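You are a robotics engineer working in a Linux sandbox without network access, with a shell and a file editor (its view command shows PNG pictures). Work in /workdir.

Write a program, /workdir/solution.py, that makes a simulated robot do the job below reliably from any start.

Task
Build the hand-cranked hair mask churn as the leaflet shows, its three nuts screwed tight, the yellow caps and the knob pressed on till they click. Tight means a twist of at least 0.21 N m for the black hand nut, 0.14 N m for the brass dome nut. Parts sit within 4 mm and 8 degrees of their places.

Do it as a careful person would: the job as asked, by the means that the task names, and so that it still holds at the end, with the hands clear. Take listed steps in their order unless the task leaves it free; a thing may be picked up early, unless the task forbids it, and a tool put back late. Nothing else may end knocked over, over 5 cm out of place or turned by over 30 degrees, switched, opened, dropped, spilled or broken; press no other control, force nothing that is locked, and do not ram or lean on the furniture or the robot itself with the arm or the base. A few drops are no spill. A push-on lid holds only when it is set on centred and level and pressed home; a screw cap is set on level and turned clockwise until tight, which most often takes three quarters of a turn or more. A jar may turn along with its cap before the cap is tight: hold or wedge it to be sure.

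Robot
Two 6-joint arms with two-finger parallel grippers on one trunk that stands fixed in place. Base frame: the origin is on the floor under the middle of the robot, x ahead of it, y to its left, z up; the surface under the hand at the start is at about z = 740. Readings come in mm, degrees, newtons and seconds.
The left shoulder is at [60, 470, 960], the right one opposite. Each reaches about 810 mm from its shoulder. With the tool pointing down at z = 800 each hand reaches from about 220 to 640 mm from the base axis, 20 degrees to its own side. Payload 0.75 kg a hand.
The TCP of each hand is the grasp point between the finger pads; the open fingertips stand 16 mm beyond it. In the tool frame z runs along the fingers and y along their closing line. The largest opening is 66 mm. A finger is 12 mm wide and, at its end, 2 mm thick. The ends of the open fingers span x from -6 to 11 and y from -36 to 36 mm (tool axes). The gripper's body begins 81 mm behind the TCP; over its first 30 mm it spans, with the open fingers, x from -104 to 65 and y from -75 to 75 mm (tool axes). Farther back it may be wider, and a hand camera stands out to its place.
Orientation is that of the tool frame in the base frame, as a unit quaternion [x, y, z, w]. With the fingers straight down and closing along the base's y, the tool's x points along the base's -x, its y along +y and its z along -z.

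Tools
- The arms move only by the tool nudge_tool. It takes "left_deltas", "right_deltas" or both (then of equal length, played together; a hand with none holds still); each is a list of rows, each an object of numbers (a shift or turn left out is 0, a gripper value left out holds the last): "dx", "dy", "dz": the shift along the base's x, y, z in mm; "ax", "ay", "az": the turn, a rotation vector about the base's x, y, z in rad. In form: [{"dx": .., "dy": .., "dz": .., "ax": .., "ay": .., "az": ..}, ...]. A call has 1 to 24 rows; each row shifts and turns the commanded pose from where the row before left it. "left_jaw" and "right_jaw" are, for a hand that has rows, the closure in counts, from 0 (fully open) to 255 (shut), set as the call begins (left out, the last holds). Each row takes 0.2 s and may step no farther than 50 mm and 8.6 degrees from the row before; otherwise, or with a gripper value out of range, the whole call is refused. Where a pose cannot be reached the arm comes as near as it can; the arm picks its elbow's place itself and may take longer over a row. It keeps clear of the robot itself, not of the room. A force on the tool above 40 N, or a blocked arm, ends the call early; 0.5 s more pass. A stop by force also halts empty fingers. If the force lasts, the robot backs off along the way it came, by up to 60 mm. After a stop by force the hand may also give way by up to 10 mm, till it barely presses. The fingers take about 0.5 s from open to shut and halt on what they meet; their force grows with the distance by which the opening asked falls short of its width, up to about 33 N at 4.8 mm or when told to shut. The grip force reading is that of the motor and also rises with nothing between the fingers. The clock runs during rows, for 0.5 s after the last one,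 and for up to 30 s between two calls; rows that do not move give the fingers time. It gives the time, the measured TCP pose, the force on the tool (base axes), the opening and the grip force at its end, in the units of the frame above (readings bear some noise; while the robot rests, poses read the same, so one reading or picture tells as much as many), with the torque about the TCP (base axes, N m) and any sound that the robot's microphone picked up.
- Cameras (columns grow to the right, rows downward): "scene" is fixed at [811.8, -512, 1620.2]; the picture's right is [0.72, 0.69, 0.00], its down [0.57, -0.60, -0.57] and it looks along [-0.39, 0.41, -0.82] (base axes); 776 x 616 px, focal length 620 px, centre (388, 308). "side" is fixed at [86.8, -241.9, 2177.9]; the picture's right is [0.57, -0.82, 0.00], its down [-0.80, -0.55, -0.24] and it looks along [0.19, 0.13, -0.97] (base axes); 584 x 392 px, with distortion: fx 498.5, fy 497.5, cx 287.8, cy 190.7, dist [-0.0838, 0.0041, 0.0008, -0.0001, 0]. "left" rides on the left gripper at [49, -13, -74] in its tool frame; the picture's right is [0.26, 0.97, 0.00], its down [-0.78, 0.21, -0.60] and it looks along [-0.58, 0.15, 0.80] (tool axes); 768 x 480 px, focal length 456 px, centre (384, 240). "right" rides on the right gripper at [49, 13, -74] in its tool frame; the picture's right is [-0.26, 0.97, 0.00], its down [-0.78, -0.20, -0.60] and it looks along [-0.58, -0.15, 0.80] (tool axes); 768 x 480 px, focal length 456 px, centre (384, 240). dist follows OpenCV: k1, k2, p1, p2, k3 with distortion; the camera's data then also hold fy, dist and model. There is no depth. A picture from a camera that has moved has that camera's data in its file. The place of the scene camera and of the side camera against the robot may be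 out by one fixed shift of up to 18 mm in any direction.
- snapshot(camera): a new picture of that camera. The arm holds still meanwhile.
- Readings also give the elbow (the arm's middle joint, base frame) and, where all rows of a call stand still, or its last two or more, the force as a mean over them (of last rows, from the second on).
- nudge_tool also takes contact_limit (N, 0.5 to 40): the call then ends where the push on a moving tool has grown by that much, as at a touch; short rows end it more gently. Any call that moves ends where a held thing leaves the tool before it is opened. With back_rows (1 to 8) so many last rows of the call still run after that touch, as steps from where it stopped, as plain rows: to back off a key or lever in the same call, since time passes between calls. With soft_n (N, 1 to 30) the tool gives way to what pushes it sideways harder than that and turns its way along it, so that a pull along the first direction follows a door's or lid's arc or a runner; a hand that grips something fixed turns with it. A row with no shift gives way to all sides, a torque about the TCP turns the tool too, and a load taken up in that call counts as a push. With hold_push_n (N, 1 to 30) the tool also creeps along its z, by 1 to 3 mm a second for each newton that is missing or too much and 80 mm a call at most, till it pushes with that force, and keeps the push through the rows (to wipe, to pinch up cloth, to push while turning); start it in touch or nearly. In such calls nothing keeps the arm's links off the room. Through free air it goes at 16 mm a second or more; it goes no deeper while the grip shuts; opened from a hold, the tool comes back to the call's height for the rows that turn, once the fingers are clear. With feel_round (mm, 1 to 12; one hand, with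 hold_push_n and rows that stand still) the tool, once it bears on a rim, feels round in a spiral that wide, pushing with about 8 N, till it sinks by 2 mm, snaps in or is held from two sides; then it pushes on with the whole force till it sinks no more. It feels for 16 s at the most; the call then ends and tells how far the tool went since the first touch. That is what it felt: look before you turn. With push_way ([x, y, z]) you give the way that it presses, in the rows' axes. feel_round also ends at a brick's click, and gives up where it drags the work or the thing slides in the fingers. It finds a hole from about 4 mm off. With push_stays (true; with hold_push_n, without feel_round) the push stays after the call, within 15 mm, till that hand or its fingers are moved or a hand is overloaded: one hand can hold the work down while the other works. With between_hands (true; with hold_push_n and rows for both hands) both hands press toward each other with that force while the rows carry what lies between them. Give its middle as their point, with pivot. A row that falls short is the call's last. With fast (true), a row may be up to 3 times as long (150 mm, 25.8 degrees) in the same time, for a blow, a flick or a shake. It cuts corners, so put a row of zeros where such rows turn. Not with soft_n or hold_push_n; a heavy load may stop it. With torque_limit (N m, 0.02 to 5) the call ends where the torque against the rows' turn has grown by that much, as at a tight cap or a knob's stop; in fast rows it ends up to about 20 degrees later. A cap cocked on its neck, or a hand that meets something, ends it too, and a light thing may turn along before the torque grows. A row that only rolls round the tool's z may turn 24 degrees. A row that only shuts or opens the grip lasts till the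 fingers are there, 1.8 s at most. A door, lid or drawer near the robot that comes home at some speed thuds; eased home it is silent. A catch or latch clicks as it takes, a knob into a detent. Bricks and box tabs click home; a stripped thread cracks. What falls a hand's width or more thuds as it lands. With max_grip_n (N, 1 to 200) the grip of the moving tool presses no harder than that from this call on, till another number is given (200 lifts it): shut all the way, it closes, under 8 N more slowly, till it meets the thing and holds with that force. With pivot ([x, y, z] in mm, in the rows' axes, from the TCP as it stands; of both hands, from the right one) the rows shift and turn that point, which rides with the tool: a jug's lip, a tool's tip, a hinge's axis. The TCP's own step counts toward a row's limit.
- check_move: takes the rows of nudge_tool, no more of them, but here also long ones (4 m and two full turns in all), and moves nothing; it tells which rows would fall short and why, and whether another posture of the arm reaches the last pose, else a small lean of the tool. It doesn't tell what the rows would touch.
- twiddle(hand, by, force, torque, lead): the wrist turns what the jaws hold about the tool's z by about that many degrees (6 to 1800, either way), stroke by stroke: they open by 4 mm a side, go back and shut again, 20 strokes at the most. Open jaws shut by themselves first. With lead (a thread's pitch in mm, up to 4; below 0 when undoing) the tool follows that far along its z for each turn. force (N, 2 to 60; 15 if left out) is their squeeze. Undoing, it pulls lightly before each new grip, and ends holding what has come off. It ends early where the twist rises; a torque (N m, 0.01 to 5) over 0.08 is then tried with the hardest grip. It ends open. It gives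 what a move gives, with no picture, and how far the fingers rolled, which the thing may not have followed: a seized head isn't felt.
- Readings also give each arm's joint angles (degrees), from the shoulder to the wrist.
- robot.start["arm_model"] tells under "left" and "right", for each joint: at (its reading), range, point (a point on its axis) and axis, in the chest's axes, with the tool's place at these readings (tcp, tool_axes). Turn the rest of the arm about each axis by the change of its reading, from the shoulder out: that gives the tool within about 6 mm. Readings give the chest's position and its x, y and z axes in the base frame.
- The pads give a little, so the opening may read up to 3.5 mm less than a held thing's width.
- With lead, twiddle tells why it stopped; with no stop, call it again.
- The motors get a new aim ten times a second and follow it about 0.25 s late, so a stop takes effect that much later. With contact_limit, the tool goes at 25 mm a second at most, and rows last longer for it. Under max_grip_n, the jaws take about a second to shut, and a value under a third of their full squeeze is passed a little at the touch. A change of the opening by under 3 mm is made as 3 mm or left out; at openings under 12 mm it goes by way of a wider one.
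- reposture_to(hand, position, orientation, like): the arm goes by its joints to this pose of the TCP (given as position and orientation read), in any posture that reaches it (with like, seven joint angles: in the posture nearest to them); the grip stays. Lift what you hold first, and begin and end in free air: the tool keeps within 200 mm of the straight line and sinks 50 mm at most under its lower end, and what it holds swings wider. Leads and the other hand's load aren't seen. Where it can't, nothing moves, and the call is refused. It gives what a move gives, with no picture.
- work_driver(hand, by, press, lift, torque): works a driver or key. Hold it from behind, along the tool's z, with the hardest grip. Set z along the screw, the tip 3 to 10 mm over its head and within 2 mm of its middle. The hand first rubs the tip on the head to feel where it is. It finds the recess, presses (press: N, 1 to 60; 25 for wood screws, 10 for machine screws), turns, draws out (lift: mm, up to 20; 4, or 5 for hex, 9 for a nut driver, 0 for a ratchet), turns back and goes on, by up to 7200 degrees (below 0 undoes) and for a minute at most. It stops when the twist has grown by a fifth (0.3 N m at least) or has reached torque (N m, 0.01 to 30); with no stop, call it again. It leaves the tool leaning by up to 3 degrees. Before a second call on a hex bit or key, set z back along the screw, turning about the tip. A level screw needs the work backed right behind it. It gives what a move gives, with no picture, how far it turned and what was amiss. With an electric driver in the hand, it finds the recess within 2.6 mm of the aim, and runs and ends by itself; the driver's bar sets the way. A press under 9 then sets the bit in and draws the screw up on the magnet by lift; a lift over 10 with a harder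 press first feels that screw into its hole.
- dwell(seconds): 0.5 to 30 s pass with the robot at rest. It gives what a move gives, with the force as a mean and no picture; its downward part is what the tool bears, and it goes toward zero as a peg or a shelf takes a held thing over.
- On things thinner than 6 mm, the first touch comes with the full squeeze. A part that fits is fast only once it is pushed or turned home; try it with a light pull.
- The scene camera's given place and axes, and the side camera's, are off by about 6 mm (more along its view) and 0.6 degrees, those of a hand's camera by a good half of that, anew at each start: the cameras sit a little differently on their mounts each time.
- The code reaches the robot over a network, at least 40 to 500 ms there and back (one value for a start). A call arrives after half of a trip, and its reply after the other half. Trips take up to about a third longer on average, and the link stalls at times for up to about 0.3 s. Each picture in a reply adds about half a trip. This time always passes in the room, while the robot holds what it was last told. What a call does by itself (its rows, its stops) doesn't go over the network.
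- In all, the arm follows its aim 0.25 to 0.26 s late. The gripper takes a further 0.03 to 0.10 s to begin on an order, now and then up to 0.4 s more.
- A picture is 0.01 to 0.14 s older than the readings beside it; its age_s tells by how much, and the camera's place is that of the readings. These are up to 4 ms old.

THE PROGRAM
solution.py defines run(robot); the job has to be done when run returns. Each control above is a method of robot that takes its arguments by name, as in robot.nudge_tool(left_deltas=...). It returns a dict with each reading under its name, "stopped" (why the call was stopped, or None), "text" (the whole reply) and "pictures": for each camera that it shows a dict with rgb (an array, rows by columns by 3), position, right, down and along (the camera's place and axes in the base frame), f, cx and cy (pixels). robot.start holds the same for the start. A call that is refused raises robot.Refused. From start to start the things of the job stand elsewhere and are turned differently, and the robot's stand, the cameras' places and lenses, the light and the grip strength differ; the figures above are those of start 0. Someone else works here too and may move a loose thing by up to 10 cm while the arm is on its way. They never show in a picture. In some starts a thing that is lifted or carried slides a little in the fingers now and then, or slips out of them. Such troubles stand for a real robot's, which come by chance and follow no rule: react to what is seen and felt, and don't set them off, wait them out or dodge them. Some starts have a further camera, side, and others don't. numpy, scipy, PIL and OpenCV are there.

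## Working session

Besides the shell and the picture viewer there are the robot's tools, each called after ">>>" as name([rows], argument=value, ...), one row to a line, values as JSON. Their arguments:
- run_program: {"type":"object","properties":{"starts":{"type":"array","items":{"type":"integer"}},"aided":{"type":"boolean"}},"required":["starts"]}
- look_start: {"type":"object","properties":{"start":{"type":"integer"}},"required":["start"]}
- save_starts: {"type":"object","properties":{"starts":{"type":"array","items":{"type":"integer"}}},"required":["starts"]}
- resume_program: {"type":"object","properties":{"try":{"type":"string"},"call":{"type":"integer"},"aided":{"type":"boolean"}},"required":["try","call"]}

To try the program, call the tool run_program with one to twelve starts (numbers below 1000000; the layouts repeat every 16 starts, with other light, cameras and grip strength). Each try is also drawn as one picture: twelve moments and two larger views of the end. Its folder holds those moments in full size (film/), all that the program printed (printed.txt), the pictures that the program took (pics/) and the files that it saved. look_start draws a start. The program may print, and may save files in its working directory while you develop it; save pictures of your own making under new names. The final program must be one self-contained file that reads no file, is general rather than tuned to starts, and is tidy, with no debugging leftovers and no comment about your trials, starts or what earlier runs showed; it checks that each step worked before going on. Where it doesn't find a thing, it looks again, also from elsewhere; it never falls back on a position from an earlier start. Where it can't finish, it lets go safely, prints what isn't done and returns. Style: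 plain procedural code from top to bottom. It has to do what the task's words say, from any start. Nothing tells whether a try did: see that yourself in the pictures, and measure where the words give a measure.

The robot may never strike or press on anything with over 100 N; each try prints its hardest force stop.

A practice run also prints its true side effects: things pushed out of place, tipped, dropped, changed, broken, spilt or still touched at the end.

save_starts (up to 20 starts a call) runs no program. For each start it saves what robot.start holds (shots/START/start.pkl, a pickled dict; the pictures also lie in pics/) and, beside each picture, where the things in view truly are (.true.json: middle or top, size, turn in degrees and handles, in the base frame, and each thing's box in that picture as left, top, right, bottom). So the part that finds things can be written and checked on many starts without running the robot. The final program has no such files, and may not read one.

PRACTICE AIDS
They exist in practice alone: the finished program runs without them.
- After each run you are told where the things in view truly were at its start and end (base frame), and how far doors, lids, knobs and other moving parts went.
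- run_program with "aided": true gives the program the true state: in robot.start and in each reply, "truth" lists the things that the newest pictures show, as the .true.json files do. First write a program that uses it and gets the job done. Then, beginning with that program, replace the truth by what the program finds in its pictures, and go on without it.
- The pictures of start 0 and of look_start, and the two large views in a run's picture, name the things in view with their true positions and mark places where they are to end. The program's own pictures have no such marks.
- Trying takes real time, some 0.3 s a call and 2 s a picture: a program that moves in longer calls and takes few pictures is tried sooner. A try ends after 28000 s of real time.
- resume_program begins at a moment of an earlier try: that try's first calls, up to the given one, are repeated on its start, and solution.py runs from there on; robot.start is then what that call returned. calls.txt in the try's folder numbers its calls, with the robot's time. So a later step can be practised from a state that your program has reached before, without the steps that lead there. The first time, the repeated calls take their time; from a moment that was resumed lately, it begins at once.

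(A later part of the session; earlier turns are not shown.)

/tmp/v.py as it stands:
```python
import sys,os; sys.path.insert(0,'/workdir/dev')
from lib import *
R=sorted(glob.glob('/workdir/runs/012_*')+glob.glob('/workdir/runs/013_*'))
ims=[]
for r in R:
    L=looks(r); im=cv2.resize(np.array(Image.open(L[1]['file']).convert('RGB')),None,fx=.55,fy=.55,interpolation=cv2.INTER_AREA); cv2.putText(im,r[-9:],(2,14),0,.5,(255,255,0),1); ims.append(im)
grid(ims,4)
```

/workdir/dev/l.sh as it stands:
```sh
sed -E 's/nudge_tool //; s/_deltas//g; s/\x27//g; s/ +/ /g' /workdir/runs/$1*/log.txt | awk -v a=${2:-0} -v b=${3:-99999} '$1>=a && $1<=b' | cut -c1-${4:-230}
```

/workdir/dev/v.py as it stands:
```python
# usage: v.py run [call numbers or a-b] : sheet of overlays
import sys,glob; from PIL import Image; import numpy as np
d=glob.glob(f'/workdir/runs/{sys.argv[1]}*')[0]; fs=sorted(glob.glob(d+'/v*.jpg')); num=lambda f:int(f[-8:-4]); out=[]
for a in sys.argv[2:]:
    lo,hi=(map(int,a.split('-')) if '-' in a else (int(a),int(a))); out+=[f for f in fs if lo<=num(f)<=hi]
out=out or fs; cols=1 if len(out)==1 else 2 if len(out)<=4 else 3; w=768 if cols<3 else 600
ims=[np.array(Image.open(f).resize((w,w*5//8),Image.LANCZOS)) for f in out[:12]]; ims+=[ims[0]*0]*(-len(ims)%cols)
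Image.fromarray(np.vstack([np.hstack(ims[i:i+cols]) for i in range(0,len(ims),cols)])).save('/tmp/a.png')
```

>>> resume_program(try="015_start1", call=92, aided=true)

```text
start 1: the program ran to its end; ended at 277 s after 62 calls; force stops 0; side effects: none; picture: runs/016_start1/film.png
truly, at the start (base frame, mm): churn base middle [493.0, 10.0, 808.0], turned -90.0 degrees; enamel pot middle [550.0, 232.0, 783.0], turned -90.0 degrees; pivot bar middle [435.0, 402.0, 768.0], turned -178.0 degrees; wire paddle middle [447.0, 187.0, 800.0], turned -49.0 degrees; black sleeve middle [408.0, 360.0, 789.0], turned -90.0 degrees; brass bush middle [369.0, 225.0, 755.0], turned 34.0 degrees; small gear middle [587.0, -359.0, 754.0], turned 159.0 degrees; wire paddle middle [615.0, 427.0, 792.0], turned -40.0 degrees; black sleeve middle [343.0, 360.0, 789.0], turned -90.0 degrees; brass bush middle [417.0, 298.0, 755.0], turned 119.0 degrees; small gear middle [457.0, -399.0, 752.0], turned -47.0 degrees; green bridge middle [353.0, 10.0, 791.0], turned -90.0 degrees; steel collar middle [484.0, -195.0, 752.0], turned 77.0 degrees; big gear middle [583.0, -204.0, 770.0], turned 151.0 degrees; crank arm middle [403.0, -195.0, 761.0], turned -90.0 degrees; yellow shaft cap middle [324.0, -403.0, 749.0], turned -4.0 degrees
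truly, at the end (base frame, mm): churn base middle [459.0, -24.0, 808.0], turned -90.0 degrees; enamel pot middle [460.0, 1.0, 801.0], turned -113.0 degrees; pivot bar middle [464.0, 0.0, 790.0], turned -106.0 degrees; wire paddle middle [431.0, 22.0, 820.0], turned -53.0 degrees; black sleeve middle [407.0, 359.0, 789.0], turned -90.0 degrees; brass bush middle [368.0, 224.0, 755.0], turned 34.0 degrees; small gear middle [586.0, -360.0, 754.0], turned 159.0 degrees; wire paddle middle [459.0, -20.0, 834.0], turned -86.0 degrees; black sleeve middle [342.0, 359.0, 789.0], turned -90.0 degrees; brass bush middle [416.0, 297.0, 755.0], turned 119.0 degrees; small gear middle [456.0, -400.0, 752.0], turned -46.0 degrees; green bridge middle [352.0, 9.0, 791.0], turned -90.0 degrees; steel collar middle [483.0, -196.0, 752.0], turned 77.0 degrees; big gear middle [582.0, -205.0, 770.0], turned 151.0 degrees; crank arm middle [402.0, -196.0, 761.0], turned -90.0 degrees; yellow shaft cap middle [324.0, -403.0, 749.0], turned -4.0 degrees
93 [('churn base', [459.0, -24.0, 808.0], 0, [748.0, 868.0]), ('enamel pot', [459.0, -1.0, 801.0], 0, [766.0, 836.0])] ['churn base', 'enamel pot', 'pivot bar', 'wire paddle', 'black sleeve', 'brass bush', 'small gear', 'wire paddle', 'black sleeve', 'brass bush', 'small gear', 'green bridge', 'steel collar', 'big gear', 'crank arm', 'yellow shaft cap']
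93 plan bar left 2.6 tilt 25
106 bar above [-0.6  4.8  4.8]
106 saved bar above t=197
107 bar touch [-1.7  4.   4. ] [ 1.7 -4.7  4.5]
108 bar soft [-2.5  2.4  1.6] [-2.4  1.1 10.2]
109 bar felt [-0.6  5.2 -5.3] [-4.2  5.   0. ]
109 bar seated [-0.6  5.2 -0.3] [-4.2  5.   0. ]
115 bar mine [25.1  4.6 43.3] yaw 6.3 tilt 1.6 true [24. -2. 42.] yaw -15.0 tilt 0 z [22. 62.]
115 saved bar t=218
115 plan paddle left 1.2 tilt 25
125 paddle above [2.  0.7 8.7]
125 saved paddle above t=236
126 paddle touch [2.3 0.4 2.7] [ 0.5 -1.3  1.7]
127 paddle soft [  1.3  -0.5 -15.3] [-0.4 -0.3  2.2]
128 paddle seated [ 1.6 -0.4  8.9] [ 0.3 -0.9  2. ]
134 paddle mine [ 6.5  0.9 94.7] yaw -81.2 tilt 1.8 true [ 5.  2. 86.] yaw 6.0 tilt 0 z [ 34. 137.]
134 saved paddle t=246
134 plan paddle 2 left 0.6 tilt 15
145 paddle 2 above [ 2.8 -0.3 16.9]
145 saved paddle 2 above t=266
146 paddle 2 touch [ 3.9 -2.2 13.2] [ 1.  -2.1  1.4]
147 paddle 2 soft [ 4.8 -2.7 -5.2] [ 1.  -0.9  0.9]
148 paddle 2 seated [ 5.4 -4.7 22.5] [ 2.2 -2.   8.6]
154 paddle 2 mine [ 43.1   2.  107.9] yaw -83.0 tilt 1.4 true [46. 28. 72.] yaw 37.0 tilt 24 z [ 16. 127.]
154 saved paddle 2 t=277
```

```bash
cd /workdir; dev/l.sh 016 100 150; python3 dev/v.py 016 103-150
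```

```text
100 {left: 1, left_jaw: 255} t=183 l p=[413. 402. 786.7] F=[-2.4 0.8 3.4] w=4.5 g=33.1 
101 {left: 6} t=184 l p=[413.9 402.6 834.9] F=[ 0.1 0. -4.2] w=4.5 g=32.6 
102 {left: 24} t=190 l p=[503.5 195.9 914.3] F=[-5.4 2.8 0. ] w=4.5 g=33.5 
103 {left: 22} t=195 l p=[460.7 -25.9 847.9] F=[ 1.9 -3.5 9.7] w=4.5 g=33.0 
104 grip 0.2 [0.2 0.3 0.9] [-0. -0.6 0.4]
104 churn 0.7 [-0.3 0.7 0.4] [0. 0. 0.1]
105 {left: 3} t=197 l p=[454.7 -24.6 822.4] F=[ 4. -8.1 3.4] w=4.5 g=33.6 
106 grip 0.23 [ 0.5 -0.5 -0.4] [ 0.4 0.4 -0.4]
106 churn 0.42 [ 0.2 -0.6 0. ] [-0. 0. -0.2]
106 bar above [-0.6 4.8 4.8]
106 mine [24.4 4.4 52.8] yaw 0.8 tilt 1.2 true [24. 4. 63.] yaw -4.0 tilt 26 z [ 23. 102.]
106 saved bar above t=197
107 {left: 2, hold_push_n: 4, push_way: [0, 0, -1]} t=198 l p=[454.8 -24.7 822. ] F=[ 1.7 -4.7 4.5] w=4.5 g=32.7 
107 bar touch [-1.7 4. 4. ] [ 1.7 -4.7 4.5]
108 {left: 6, hold_push_n: 8, push_way: [0, 0, -1], soft_n: 1} t=200 l p=[456.4 -25.1 819.8] F=[-2.4 1.1 10.2] w=4.5 g=32.4 
108 bar soft [-2.5 2.4 1.6] [-2.4 1.1 10.2]
109 {left: 2, hold_push_n: 8, push_way: [0, 0, -1], feel_round: 4} t=212 l p=[455.7 -23. 812.9] F=[-4.2 5. 0. ] w=4.5 g=33.2 stopped in row 2 (left hand): it sank and bears again, or is held from two sides; the commanded pose is n
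109 bar felt [-0.6 5.2 -5.3] [-4.2 5. 0. ]
109 bar seated [-0.6 5.2 -0.3] [-4.2 5. 0. ]
110 grip 0.26 [ 0.3 0.3 -0.6] [0. 0. 0.3]
110 mine [26.1 5.2 43.7] yaw 6.2 tilt 1.4 true [23. -3. 47.] yaw -15.0 tilt 4 z [25. 68.]
111 {left: 3, soft_n: 1} t=214 l p=[455.9 -23.1 813.1] F=[-2.8 1. -0.5] w=4.5 g=33.3 
112 {left: 1, left_jaw: 185} t=215 l p=[456.2 -22.7 813.1] F=[-3.6 3.4 -0.4] w=18.6 g=0.1 
113 {left: 6} t=217 l p=[456.3 -24.2 864.2] F=[ 1.6 -0.3 -3.6] w=18.6 g=0.0 
114 {left: 2, left_jaw: 0} t=218 l p=[451.2 -15.6 894. ] F=[ 7.6 -8.4 -2. ] w=65.9 g=0.0 
115 churn 0.58 [-0.2 1.4 0.4] [-0.1 0. 0.1]
115 refit bar 0.12 [-0. -0.1 0. ] [-0. -0. -0.]
115 bar mine [25.1 4.6 43.3] yaw 6.3 tilt 1.6 true [24. -2. 42.] yaw -15.0 tilt 0 z [22. 62.]
115 saved bar t=218
115 plan paddle left 1.2 tilt 25
116 {left: 19, left_jaw: 0} t=223 l p=[589.7 432. 886.4] F=[0.7 0.7 2.9] w=65.9 g=0.1 
117 seen paddle True 0.68 [-1.1 0.3 0.2] [ 0.1 0.4 -0.2]
118 {left: 2, left_jaw: 162} t=225 l p=[603.7 427.5 842.5] F=[-5.7 -0.5 0.9] w=24.3 g=0.0 
119 {left: 3} t=226 l p=[613.4 427.1 821.2] F=[-5. 0.2 1.3] w=24.3 g=0.1 
120 {left: 1, left_jaw: 255} t=228 l p=[614.8 426.9 821.7] F=[-1.7 0. 1.1] w=10.9 g=33.0 
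121 {left: 6} t=229 l p=[613.5 426.3 864.8] F=[ 1.5 1. -4.4] w=10.9 g=32.7 
122 {left: 23} t=235 l p=[457.9 -19.2 926.2] F=[-0.5 -0.5 1.4] w=10.9 g=33.2 
123 grip 0.54 [-0.7 -0.1 0.8] [-0.2 -1.2 -0.1]
123 churn 0.65 [-0.2 0.2 -0.4] [-0. -0. 0.]
123 refit bar 0.0 [0. 0. 0.] [0. 0. 0.]
124 {left: 4} t=236 l p=[459.1 -18.6 901.8] F=[ 0.4 -0.5 1.3] w=10.9 g=33.0 
125 grip 0.56 [-0.1 0. -0.3] [-0.2 -0.4 -0.1]
125 churn 0.66 [ 0.2 -0.4 0.1] [0. 0. 0.]
125 paddle above [2. 0.7 8.7]
125 mine [ 8.1 -0.8 123.6] yaw -83.3 tilt 1.8 true [ 7. -1. 126.] yaw 7.0 tilt 2 z [ 73. 178.]
125 saved paddle above t=236
126 {left: 2, hold_push_n: 4, push_way: [0, 0, -1]} t=238 l p=[459. -18.2 896.2] F=[ 0.5 -1.3 1.7] w=10.9 g=32.9 
126 paddle touch [2.3 0.4 2.7] [ 0.5 -1.3 1.7]
127 {left: 6, hold_push_n: 8, push_way: [0, 0, -1], soft_n: 1} t=240 l p=[458.4 -19.2 878.1] F=[-0.4 -0.3 2.2] w=10.9 g=33.1 
127 paddle soft [ 1.3 -0.5 -15.3] [-0.4 -0.3 2.2]
128 {left: 2, hold_push_n: 6, push_way: [0, 0, -1], soft_n: 1} t=241 l p=[458.4 -19. 873.4] F=[ 0.3 -0.9 2. ] w=10.9 g=32.7 
128 paddle seated [ 1.6 -0.4 8.9] [ 0.3 -0.9 2. ]
129 grip 0.57 [ 0. -0.3 -0.2] [ 0.2 -0.1 -0.1]
129 mine [ 7.7 0.5 95.5] yaw -83.2 tilt 2.3 true [ 7. 0. 97.] yaw 7.0 tilt 2 z [ 45. 150.]
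130 {left: 3, soft_n: 1} t=242 l p=[458.4 -19. 872.9] F=[-0.2 -1.6 2. ] w=10.9 g=32.9 
131 {left: 1, left_jaw: 162} t=243 l p=[458.4 -18.5 870.6] F=[ 1. -1.6 1.1] w=23.7 g=0.1 
132 {left: 4} t=245 l p=[457.9 -16.9 900.1] F=[ 1.7 -1.9 -2.6] w=23.7 g=0.0 
133 {left: 2, left_jaw: 0} t=246 l p=[454.6 -7.7 928.8] F=[ 4.8 -8.3 -1.5] w=65.9 g=0.1 
134 churn 0.43 [-1.1 -0.5 -0.3] [ 0. -0. 0.6]
134 refit paddle 0.28 [-0.6 0.2 0.1] [ 0.6 -0.2 1.9]
134 paddle mine [ 6.5 0.9 94.7] yaw -81.2 tilt 1.8 true [ 5. 2. 86.] yaw 6.0 tilt 0 z [ 34. 137.]
134 saved paddle t=246
134 plan paddle 2 left 0.6 tilt 15
135 {left: 18, left_jaw: 0} t=251 l p=[432.4 190.6 895.8] F=[ 4.9 -4.7 -0.9] w=65.9 g=0.1 
136 seen paddle 2 True 0.61 [-1.4 -1.2 0.1] [0. 0.5 0.2]
137 {left: 2, left_jaw: 162} t=253 l p=[439.4 184.3 854. ] F=[-3.5 3.3 0.4] w=24.3 g=0.2 
138 {left: 4} t=255 l p=[445.1 183.7 829.2] F=[-3.5 2.3 2.1] w=24.3 g=0.1 
139 {left: 1, left_jaw: 255} t=256 l p=[445.4 183.7 829.1] F=[-4.3 3.4 1. ] w=10.9 g=33.0 
140 {left: 6} t=257 l p=[444.5 183.8 873.8] F=[ 0.6 -1.4 -4.3] w=10.9 g=32.5 
141 {left: 24} t=263 l p=[453.6 18. 989.9] F=[-7. 8.5 -3. ] w=10.9 g=33.5 
142 {left: 7} t=265 l p=[451.9 19.7 910.3] F=[ 5.2 -5.8 0.6] w=10.9 g=32.6 
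143 grip 0.54 [-0.6 -0.3 -0.8] [ 0.1 -1. 0.2]
143 churn 0.44 [ 1. -0. 0.2] [-0. -0. -0.4]
143 refit bar 0.37 [-0.7 0.5 -0.1] [ 0. 0. -0.]
144 {left: 2} t=266 l p=[455.5 19.8 908. ] F=[-2.7 3.3 -0.7] w=10.9 g=33.5 
145 grip 0.51 [-0.2 0.1 -0.1] [-0.1 -0.2 -0.1]
145 churn 0.44 [-0.2 0.2 0.3] [0. 0. 0.]
145 paddle 2 above [ 2.8 -0.3 16.9]
145 mine [ 47.4 3.5 131.2] yaw -83.4 tilt 1.6 true [ 46. 3. 132.] yaw 6.0 tilt 2 z [ 79. 184.]
145 saved paddle 2 above t=266
146 {left: 2, hold_push_n: 4, push_way: [0, 0, -1]} t=268 l p=[455.5 19. 905. ] F=[ 1. -2.1 1.4] w=10.9 g=32.5 
146 paddle 2 touch [ 3.9 -2.2 13.2] [ 1. -2.1 1.4]
147 {left: 6, hold_push_n: 8, push_way: [0, 0, -1], soft_n: 1} t=270 l p=[455.8 18.5 886.6] F=[ 1. -0.9 0.9] w=10.9 g=32.5 
147 paddle 2 soft [ 4.8 -2.7 -5.2] [ 1. -0.9 0.9]
148 {left: 2, hold_push_n: 6, push_way: [0, 0, -1], soft_n: 1} t=271 l p=[456.3 17. 885.3] F=[ 2.2 -2. 8.6] w=10.9 g=33.2 
148 paddle 2 seated [ 5.4 -4.7 22.5] [ 2.2 -2. 8.6]
149 grip 0.51 [ 1.7 0.7 -0.3] [-0.1 1. 1.4]
149 mine [ 45.4 2.3 107.9] yaw -84.7 tilt 1.1 true [ 44. 2. 109.] yaw 6.0 tilt 1 z [ 57. 161.]
150 {left: 3, soft_n: 1} t=272 l p=[456.3 16.9 885.4] F=[ 2.6 -3.1 8.3] w=10.9 g=33.3 
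```

View /tmp/a.png

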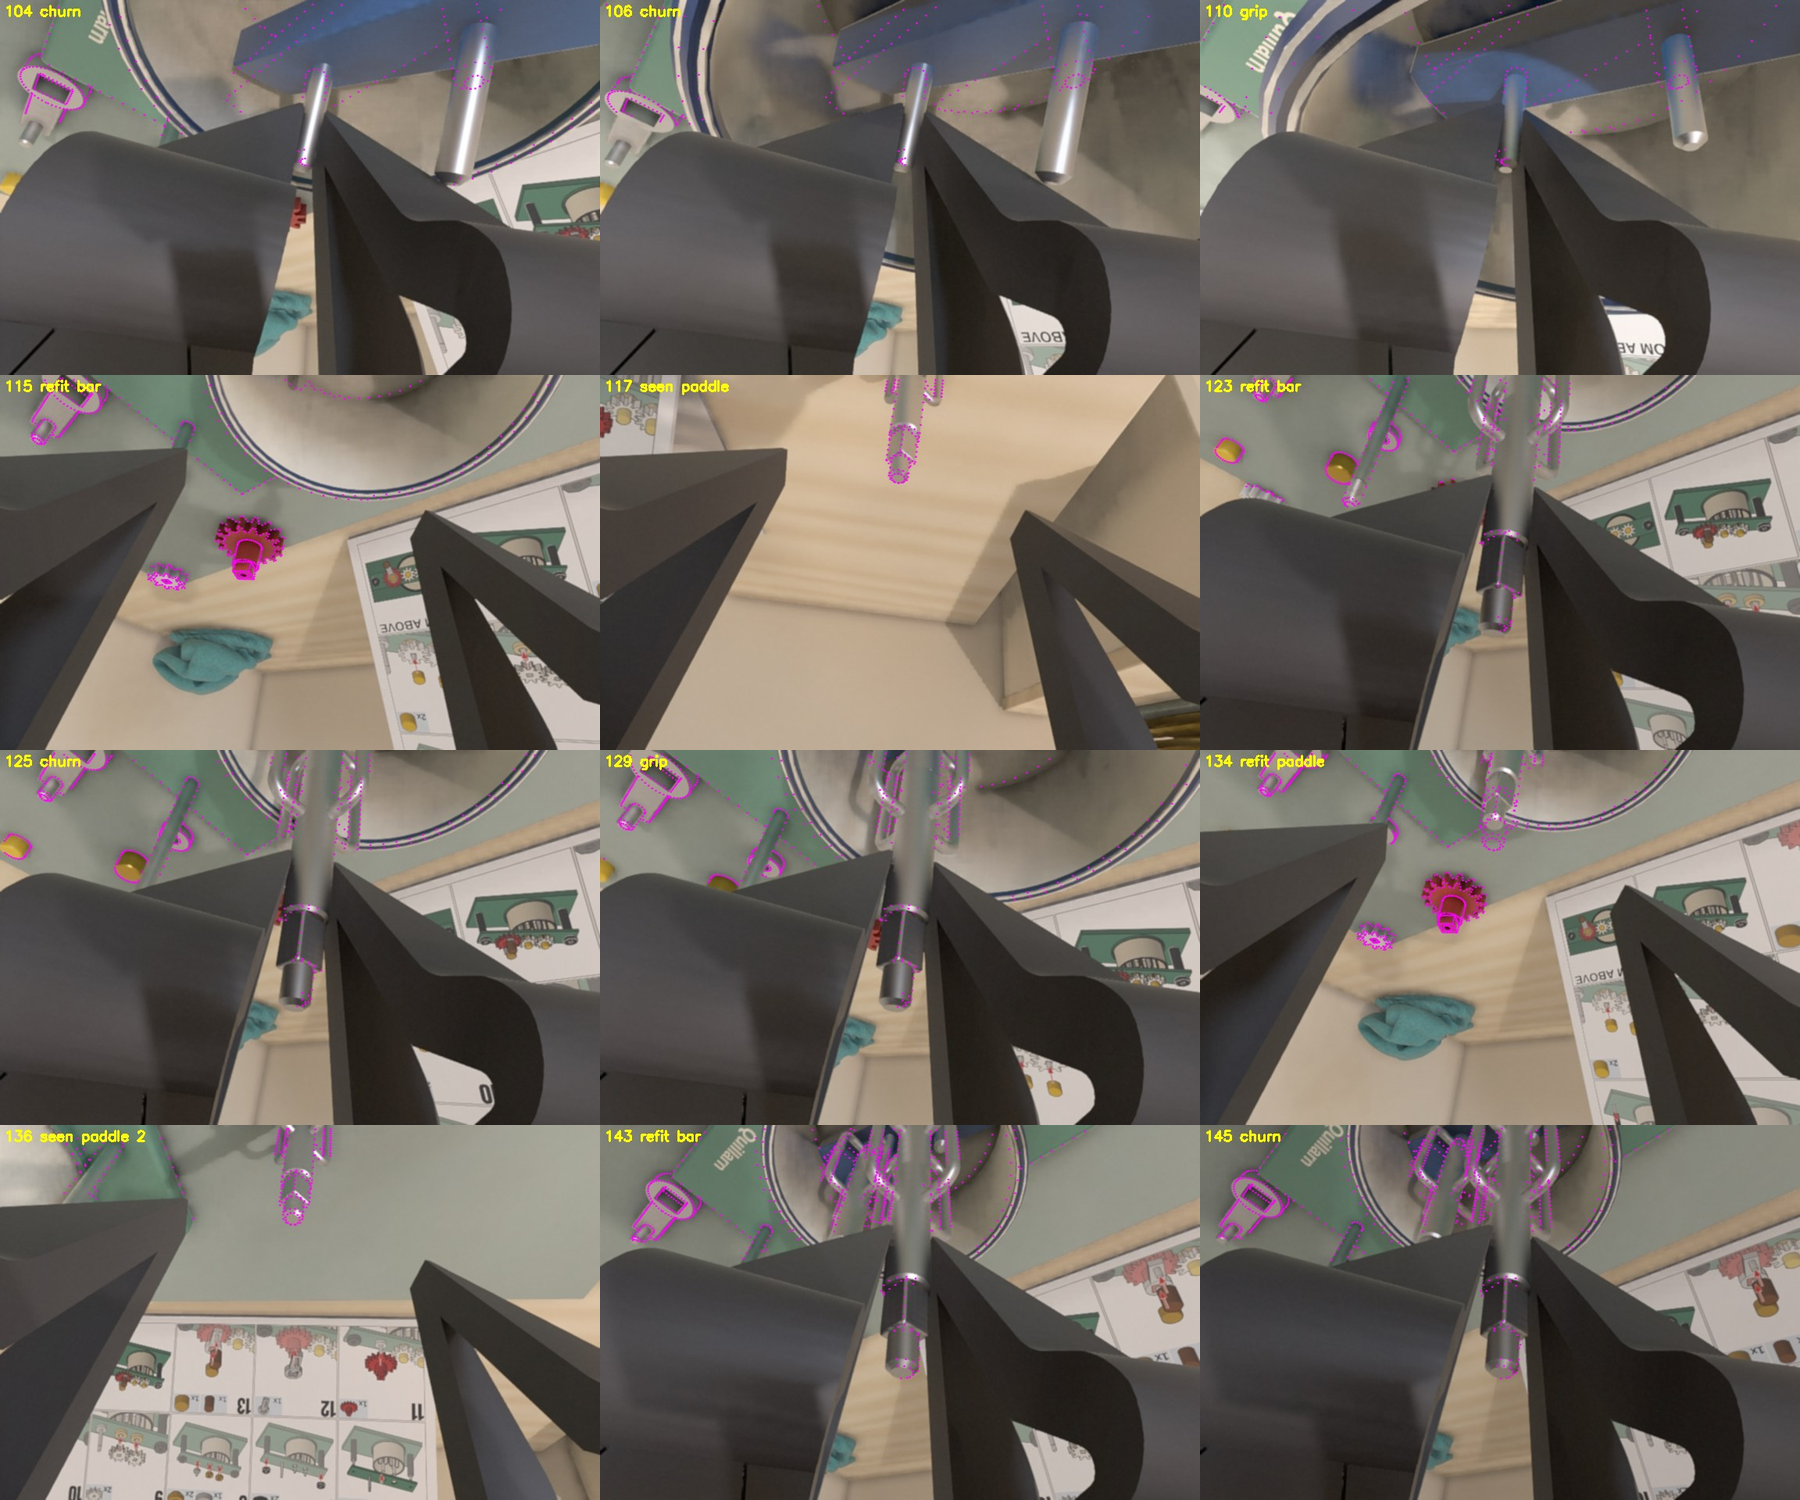

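```bash
cd /workdir; ls; wc -l src/*.py dev/*.py; cat build.py
```

```text
build.py
dev
pics
runs
shots
solution.py
src
start0
    96 src/s1_geometry.py
   115 src/s2_shapes.py
   209 src/s3_pictures.py
   198 src/s4_arms.py
    46 src/s5_survey.py
   235 src/s6_finding.py
   195 src/s7_planning.py
   116 src/s8_handling.py
    90 src/s9_building.py
    23 dev/cal1.py
    37 dev/cal2.py
    16 dev/camu.py
  1316 dev/churn.py
    28 dev/d_base.py
    58 dev/d_small.py
    29 dev/dims.py
    28 dev/ex.py
    62 dev/fing.py
    75 dev/hook.py
    29 dev/kin.py
    80 dev/lib.py
    19 dev/models.py
     7 dev/plot.py
    14 dev/sheet.py
    12 dev/shs.py
    12 dev/t_cal.py
    23 dev/t_col.py
    29 dev/t_find.py
    14 dev/t_mat.py
    19 dev/t_meas.py
    15 dev/t_plan.py
    43 dev/t_reg.py
     8 dev/v.py
   147 dev/vis.py
    55 dev/x10.py
    24 dev/x11.py
    21 dev/x12.py
    23 dev/x13.py
    17 dev/x14.py
    19 dev/x15.py
     6 dev/x16.py
    22 dev/xlib.py
    37 dev/xput.py
  3667 total
# usage: build.py [experiment file]  -> solution.py ; always writes dev/churn.py (library only)
import sys,glob
src='\n\n'.join(open(f).read() for f in sorted(glob.glob('/workdir/src/s*.py')))
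open('/workdir/dev/churn.py','w').write(src)
if len(sys.argv)>1:
    extra=''.join('\n\n'+open(f).read() for f in sys.argv[1:] if f!='final')
    open('/workdir/solution.py','w').write(src+extra)
```

```bash
cd /workdir; cat src/s1*.py src/s2*.py
```

```text
"""Builds the hand-cranked hair mask churn with two arms and their hand cameras.

Lengths are in mm, angles in radians unless a name says degrees. A pose is a 4x4 matrix. A part's frame has its origin in the
middle of its underside and z up; the frame of the base, whose x runs towards the ring, is also that of the whole churn.
"""
import cv2
import numpy as np
from scipy.spatial.transform import Rotation

DEG = np.pi / 180
UP = np.array([0., 0., 1.])
robot = None


class Trouble(Exception):
    """A step did not work out."""


# ---------------------------------------------------------------- geometry

def rot(a, i, j):
    """The turn by one angle or many that takes axis i towards axis j."""
    R = np.zeros(np.shape(a) + (3, 3)) + np.eye(3)
    R[..., i, i] = R[..., j, j] = np.cos(a)
    R[..., j, i], R[..., i, j] = np.sin(a), -np.sin(a)
    return R


def rot_y(a):
    return rot(a, 2, 0)


def rot_z(a):
    return rot(a, 0, 1)


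def turn(vector):
    return cv2.Rodrigues(np.array(vector, float))[0]


def turn_vector(R):
    return Rotation.from_matrix(R).as_rotvec()


def pose(R, p):
    T = np.zeros(np.broadcast_shapes(np.shape(R)[:-2], np.shape(p)[:-1]) + (4, 4))
    T[..., :3, :3], T[..., :3, 3], T[..., 3, 3] = R, p, 1
    return T


def at(x, y, z, yaw=0.):
    return pose(rot_z(yaw), [x, y, z])


def inverse(T):
    return np.linalg.inv(T)


def apply(T, points):
    """One pose applied to points, or many poses to the same points."""
    shift = T[..., None, :3, 3] if np.ndim(points) == 2 else T[..., :3, 3]
    return np.asarray(points, float) @ np.swapaxes(T[..., :3, :3], -1, -2) + shift


def shifted(T, shift):
    return pose(T[..., :3, :3], T[..., :3, 3] + shift)


def twist(x, about):
    """The motion that shifts by x[:3] and turns by x[3:] about a point."""
    R = turn(x[3:])
    return pose(R, about + x[:3] - R @ about)


def untwist(motion, about):
    return np.r_[apply(motion, about) - about, turn_vector(motion[:3, :3])]


def norm(v):
    return np.linalg.norm(v, axis=-1)


def unit(v):
    return v / np.maximum(norm(v), 1e-9)[..., None]


def wrap(a, period=2 * np.pi):
    return (a + period / 2) % period - period / 2


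def heading(T):
    return np.arctan2(T[1, 0] - T[0, 1], T[0, 0] + T[1, 1])


def lean(T):
    return np.arccos(np.clip(T[..., 2, 2], -1, 1))
# ---------------------------------------------------------------- shapes

def circle(r, x=0., y=0.):
    a = np.linspace(0, 2 * np.pi, int(np.clip(6 * r, 24, 120)), endpoint=False)
    n = np.c_[np.cos(a), np.sin(a)]
    return dict(p=n * r + [x, y], n=n, centre=np.array([x, y]), r=r)


def polygon(corners, step=1.):
    corners = np.array(corners, float)
    p, n = [], []
    for a, b in zip(corners, np.roll(corners, -1, 0)):
        k = max(1, round(norm(b - a) / step))
        p.append(a + (np.arange(k)[:, None] + .5) / k * (b - a))
        n.append(np.tile(unit(b - a)[::-1] * [1, -1], (k, 1)))
    return dict(p=np.vstack(p), n=np.vstack(n), corners=corners)


def box(length, width, x=0., y=0., step=1., yaw=0.):
    corners = np.array([[-1, -1], [1, -1], [1, 1], [-1, 1]]) * [length / 2, width / 2]
    return polygon(corners @ rot_z(-yaw)[:2, :2] + [x, y], step)


def lobed(r, depth, lobes):
    a = np.arange(6 * lobes) * np.pi / 3 / lobes
    return polygon(np.c_[np.cos(a), np.sin(a)] * (r + depth * np.cos(lobes * a))[:, None], 3)


def toothed(teeth, flank):
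    """The outline of a gear with a tooth on its x axis; flank lists radius and half width from root to tip."""
    tooth = np.vstack([np.array(flank) * [1, -1], flank[::-1]])
    return polygon(np.vstack([tooth @ rot_z(-2 * np.pi * k / teeth)[:2, :2] for k in range(teeth)]), 2)


def arc_ended(r, width):
    a = np.linspace(-1, 1, 5) * np.arcsin(width / 2 / r)
    arc = r * np.c_[np.cos(a), np.sin(a)]
    return polygon(np.vstack([arc, -arc]), 1.5)


def solid(outline, z0, z1, holes=(), top=0., foot=0., steel=False):
    """An upright prism; top and foot round its edges off (None: that edge is not looked for)."""
    s = dict(outline=outline, z0=z0, z1=z1, holes=holes, top=top, foot=foot, steel=steel)
    if any('corners' in o for o in (outline, *holes)):
        low = outline['p'].min(0) - 3
        size = outline['p'].max(0) + 3 - low
        scale = min(6., 900 / size.max())
        mask = np.zeros((size * scale).astype(int)[::-1] + 1, np.uint8)
        for o in (outline, *holes):
            cv2.fillPoly(mask, [np.int32((o.get('corners', o['p']) - low) * scale * 16)], int(o is outline), shift=4)
        s.update(mask=cv2.erode(mask, np.ones((5, 5))), low=low, scale=scale)
    return s


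def pin(r, z0, z1, x=0., chamfer=1.5):
    return [solid(circle(r, x), z0, z1 - chamfer, steel=True),
            solid(circle(r - chamfer, x), z1 - chamfer, z1, foot=None, steel=True)]


def wire_loops(reach, z0, z1, r):
    ends = [((6, z0), (reach - 3, z0)), ((reach, z0 + 3), (reach, z1 - 3)), ((6, z1), (reach - 3, z1))]
    return [dict(rod=[rot_z(k * np.pi / 2) @ [x, 0, z] for x, z in pair], r=r, steel=True) for k in range(4) for pair in ends]


def kind(name, colour, solids, **facts):
    """A kind of part. It looks the same after a turn by period degrees (0: after any) and can rest at the tilts in rests."""
    skin = []
    for s in solids:
        if 'rod' in s:
            skin.append(np.linspace(*s['rod'], 6) * [1.1, 1.1, 1])
        else:
            rim = s['outline']['p'][::max(1, round(3 / np.median(norm(np.diff(s['outline']['p'], axis=0)))))]
            skin += [np.c_[rim, np.full(len(rim), z)] for z in np.linspace(s['z0'], s['z1'], int((s['z1'] - s['z0']) / 8) + 2)]
    skin = np.vstack(skin)
    middle = (skin.min(0) + skin.max(0)) / 2
    return dict(dict(count=1, period=0, rests=(0,), name=name, colour=colour, solids=solids, skin=skin, middle=middle, height=skin[:, 2].max(),
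                     size=norm(skin - middle).max()), **facts)


def moved(part, motion):
    return dict(part, T=motion @ part['T'])


def middle(part):
    return apply(part['T'], part['middle'])


KINDS = {k['name']: k for k in (
    kind('mat', 'mat', [solid(box(800, 320, step=5), -8, 0, top=2.5, foot=None)], period=180),
    kind('base', 'green', [solid(box(250, 130, step=3), 0, 16, top=4, foot=4), solid(circle(59.3, 25), 16, 21, [circle(55, 25)]),
                  *pin(4, 16, 120, 105), *pin(4, 16, 120, -105)], period=360),
    kind('pot', 'cream', [solid(circle(54), 0, 70, [circle(51)], top=1, foot=2)]),
    kind('bar', 'blue', [solid(arc_ended(49.5, 24), 0, 11), *pin(3, 11, 40, 20), *pin(3, 11, 40, -20)], period=180),
    kind('paddle', 'steel', [solid(circle(5.9), 0, 82), solid(box(7.8, 7.8), 82, 95), *pin(3.5, 95, 103, chamfer=1),
                    *wire_loops(16.5, 6, 44.6, 1.8)], count=2, period=90, rests=(0, 90)),
    kind('sleeve', 'black', [solid(circle(10), 0, 82, [circle(4.4)])], count=2),
    kind('bridge', 'green', [solid(box(240, 50, step=2), 0, 8, [circle(4.4, 105), circle(4.4, -105), circle(9.5, 5), circle(9.5, 45)]),
                    *pin(4, 8, 71, -45)], period=360),
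    kind('nut', 'black', [solid(circle(7.7), 0, 4.3, [circle(4.15)]), solid(lobed(14, .5, 8), 4.3, 14.9, [circle(4.15)], top=1.6),
                 solid(circle(12.6), 14.9, 15, [circle(4.15)], foot=None)], count=2, period=45, rests=(0, 180)),
    kind('collar', 'steel', [solid(circle(12), 0, 8, [circle(4.4)])]),
    kind('bush', 'brass', [solid(circle(8.9), 0, 6.5, [circle(6.4)]), solid(circle(14), 6.5, 14.5, [circle(6.4)])], count=2,
         rests=(0, 54, 90, 180)),
    kind('gear', 'white', [solid(toothed(10, [(14.8, 2.46), (19.7, 2.7), (23.5, .83)]), 0, 12, [box(8.6, 8.6)])], count=2,
         period=180, teeth=10),
    kind('cap', 'yellow', [solid(circle(9), 0, 11, [circle(3.5)], top=None), solid(circle(9), 8, 14, top=2.2, foot=None)],
         count=2, rests=(0, 90, 180)),
    kind('big gear', 'red', [solid(toothed(15, [(24.85, 2.5), (29.8, 2.65), (33.5, .83)]), 0, 12), solid(circle(12), 12, 34),
                      solid(box(15.5, 15.5), 34, 44, [circle(4.4)])], period=360, teeth=15),
    kind('crank', 'steel', [solid(circle(15.9), 0, 10, [box(16.6, 16.6)]), solid(box(41, 17.5, 33.5), 0, 9.1, top=1),
                   *pin(4, 9.1, 26, 45)], period=360),
    kind('knob', 'brown', [solid(circle(11), 0, 28, [circle(5)], top=None), solid(circle(11), 24, 32, top=3, foot=None)],
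         rests=(0, 90, 180)),
    kind('dome nut', 'brass', [solid(circle(12), 0, 14, [circle(4.15)], top=None), solid(circle(12), 10, 18, top=3, foot=None)],
         rests=(0, 90, 180)))}
```

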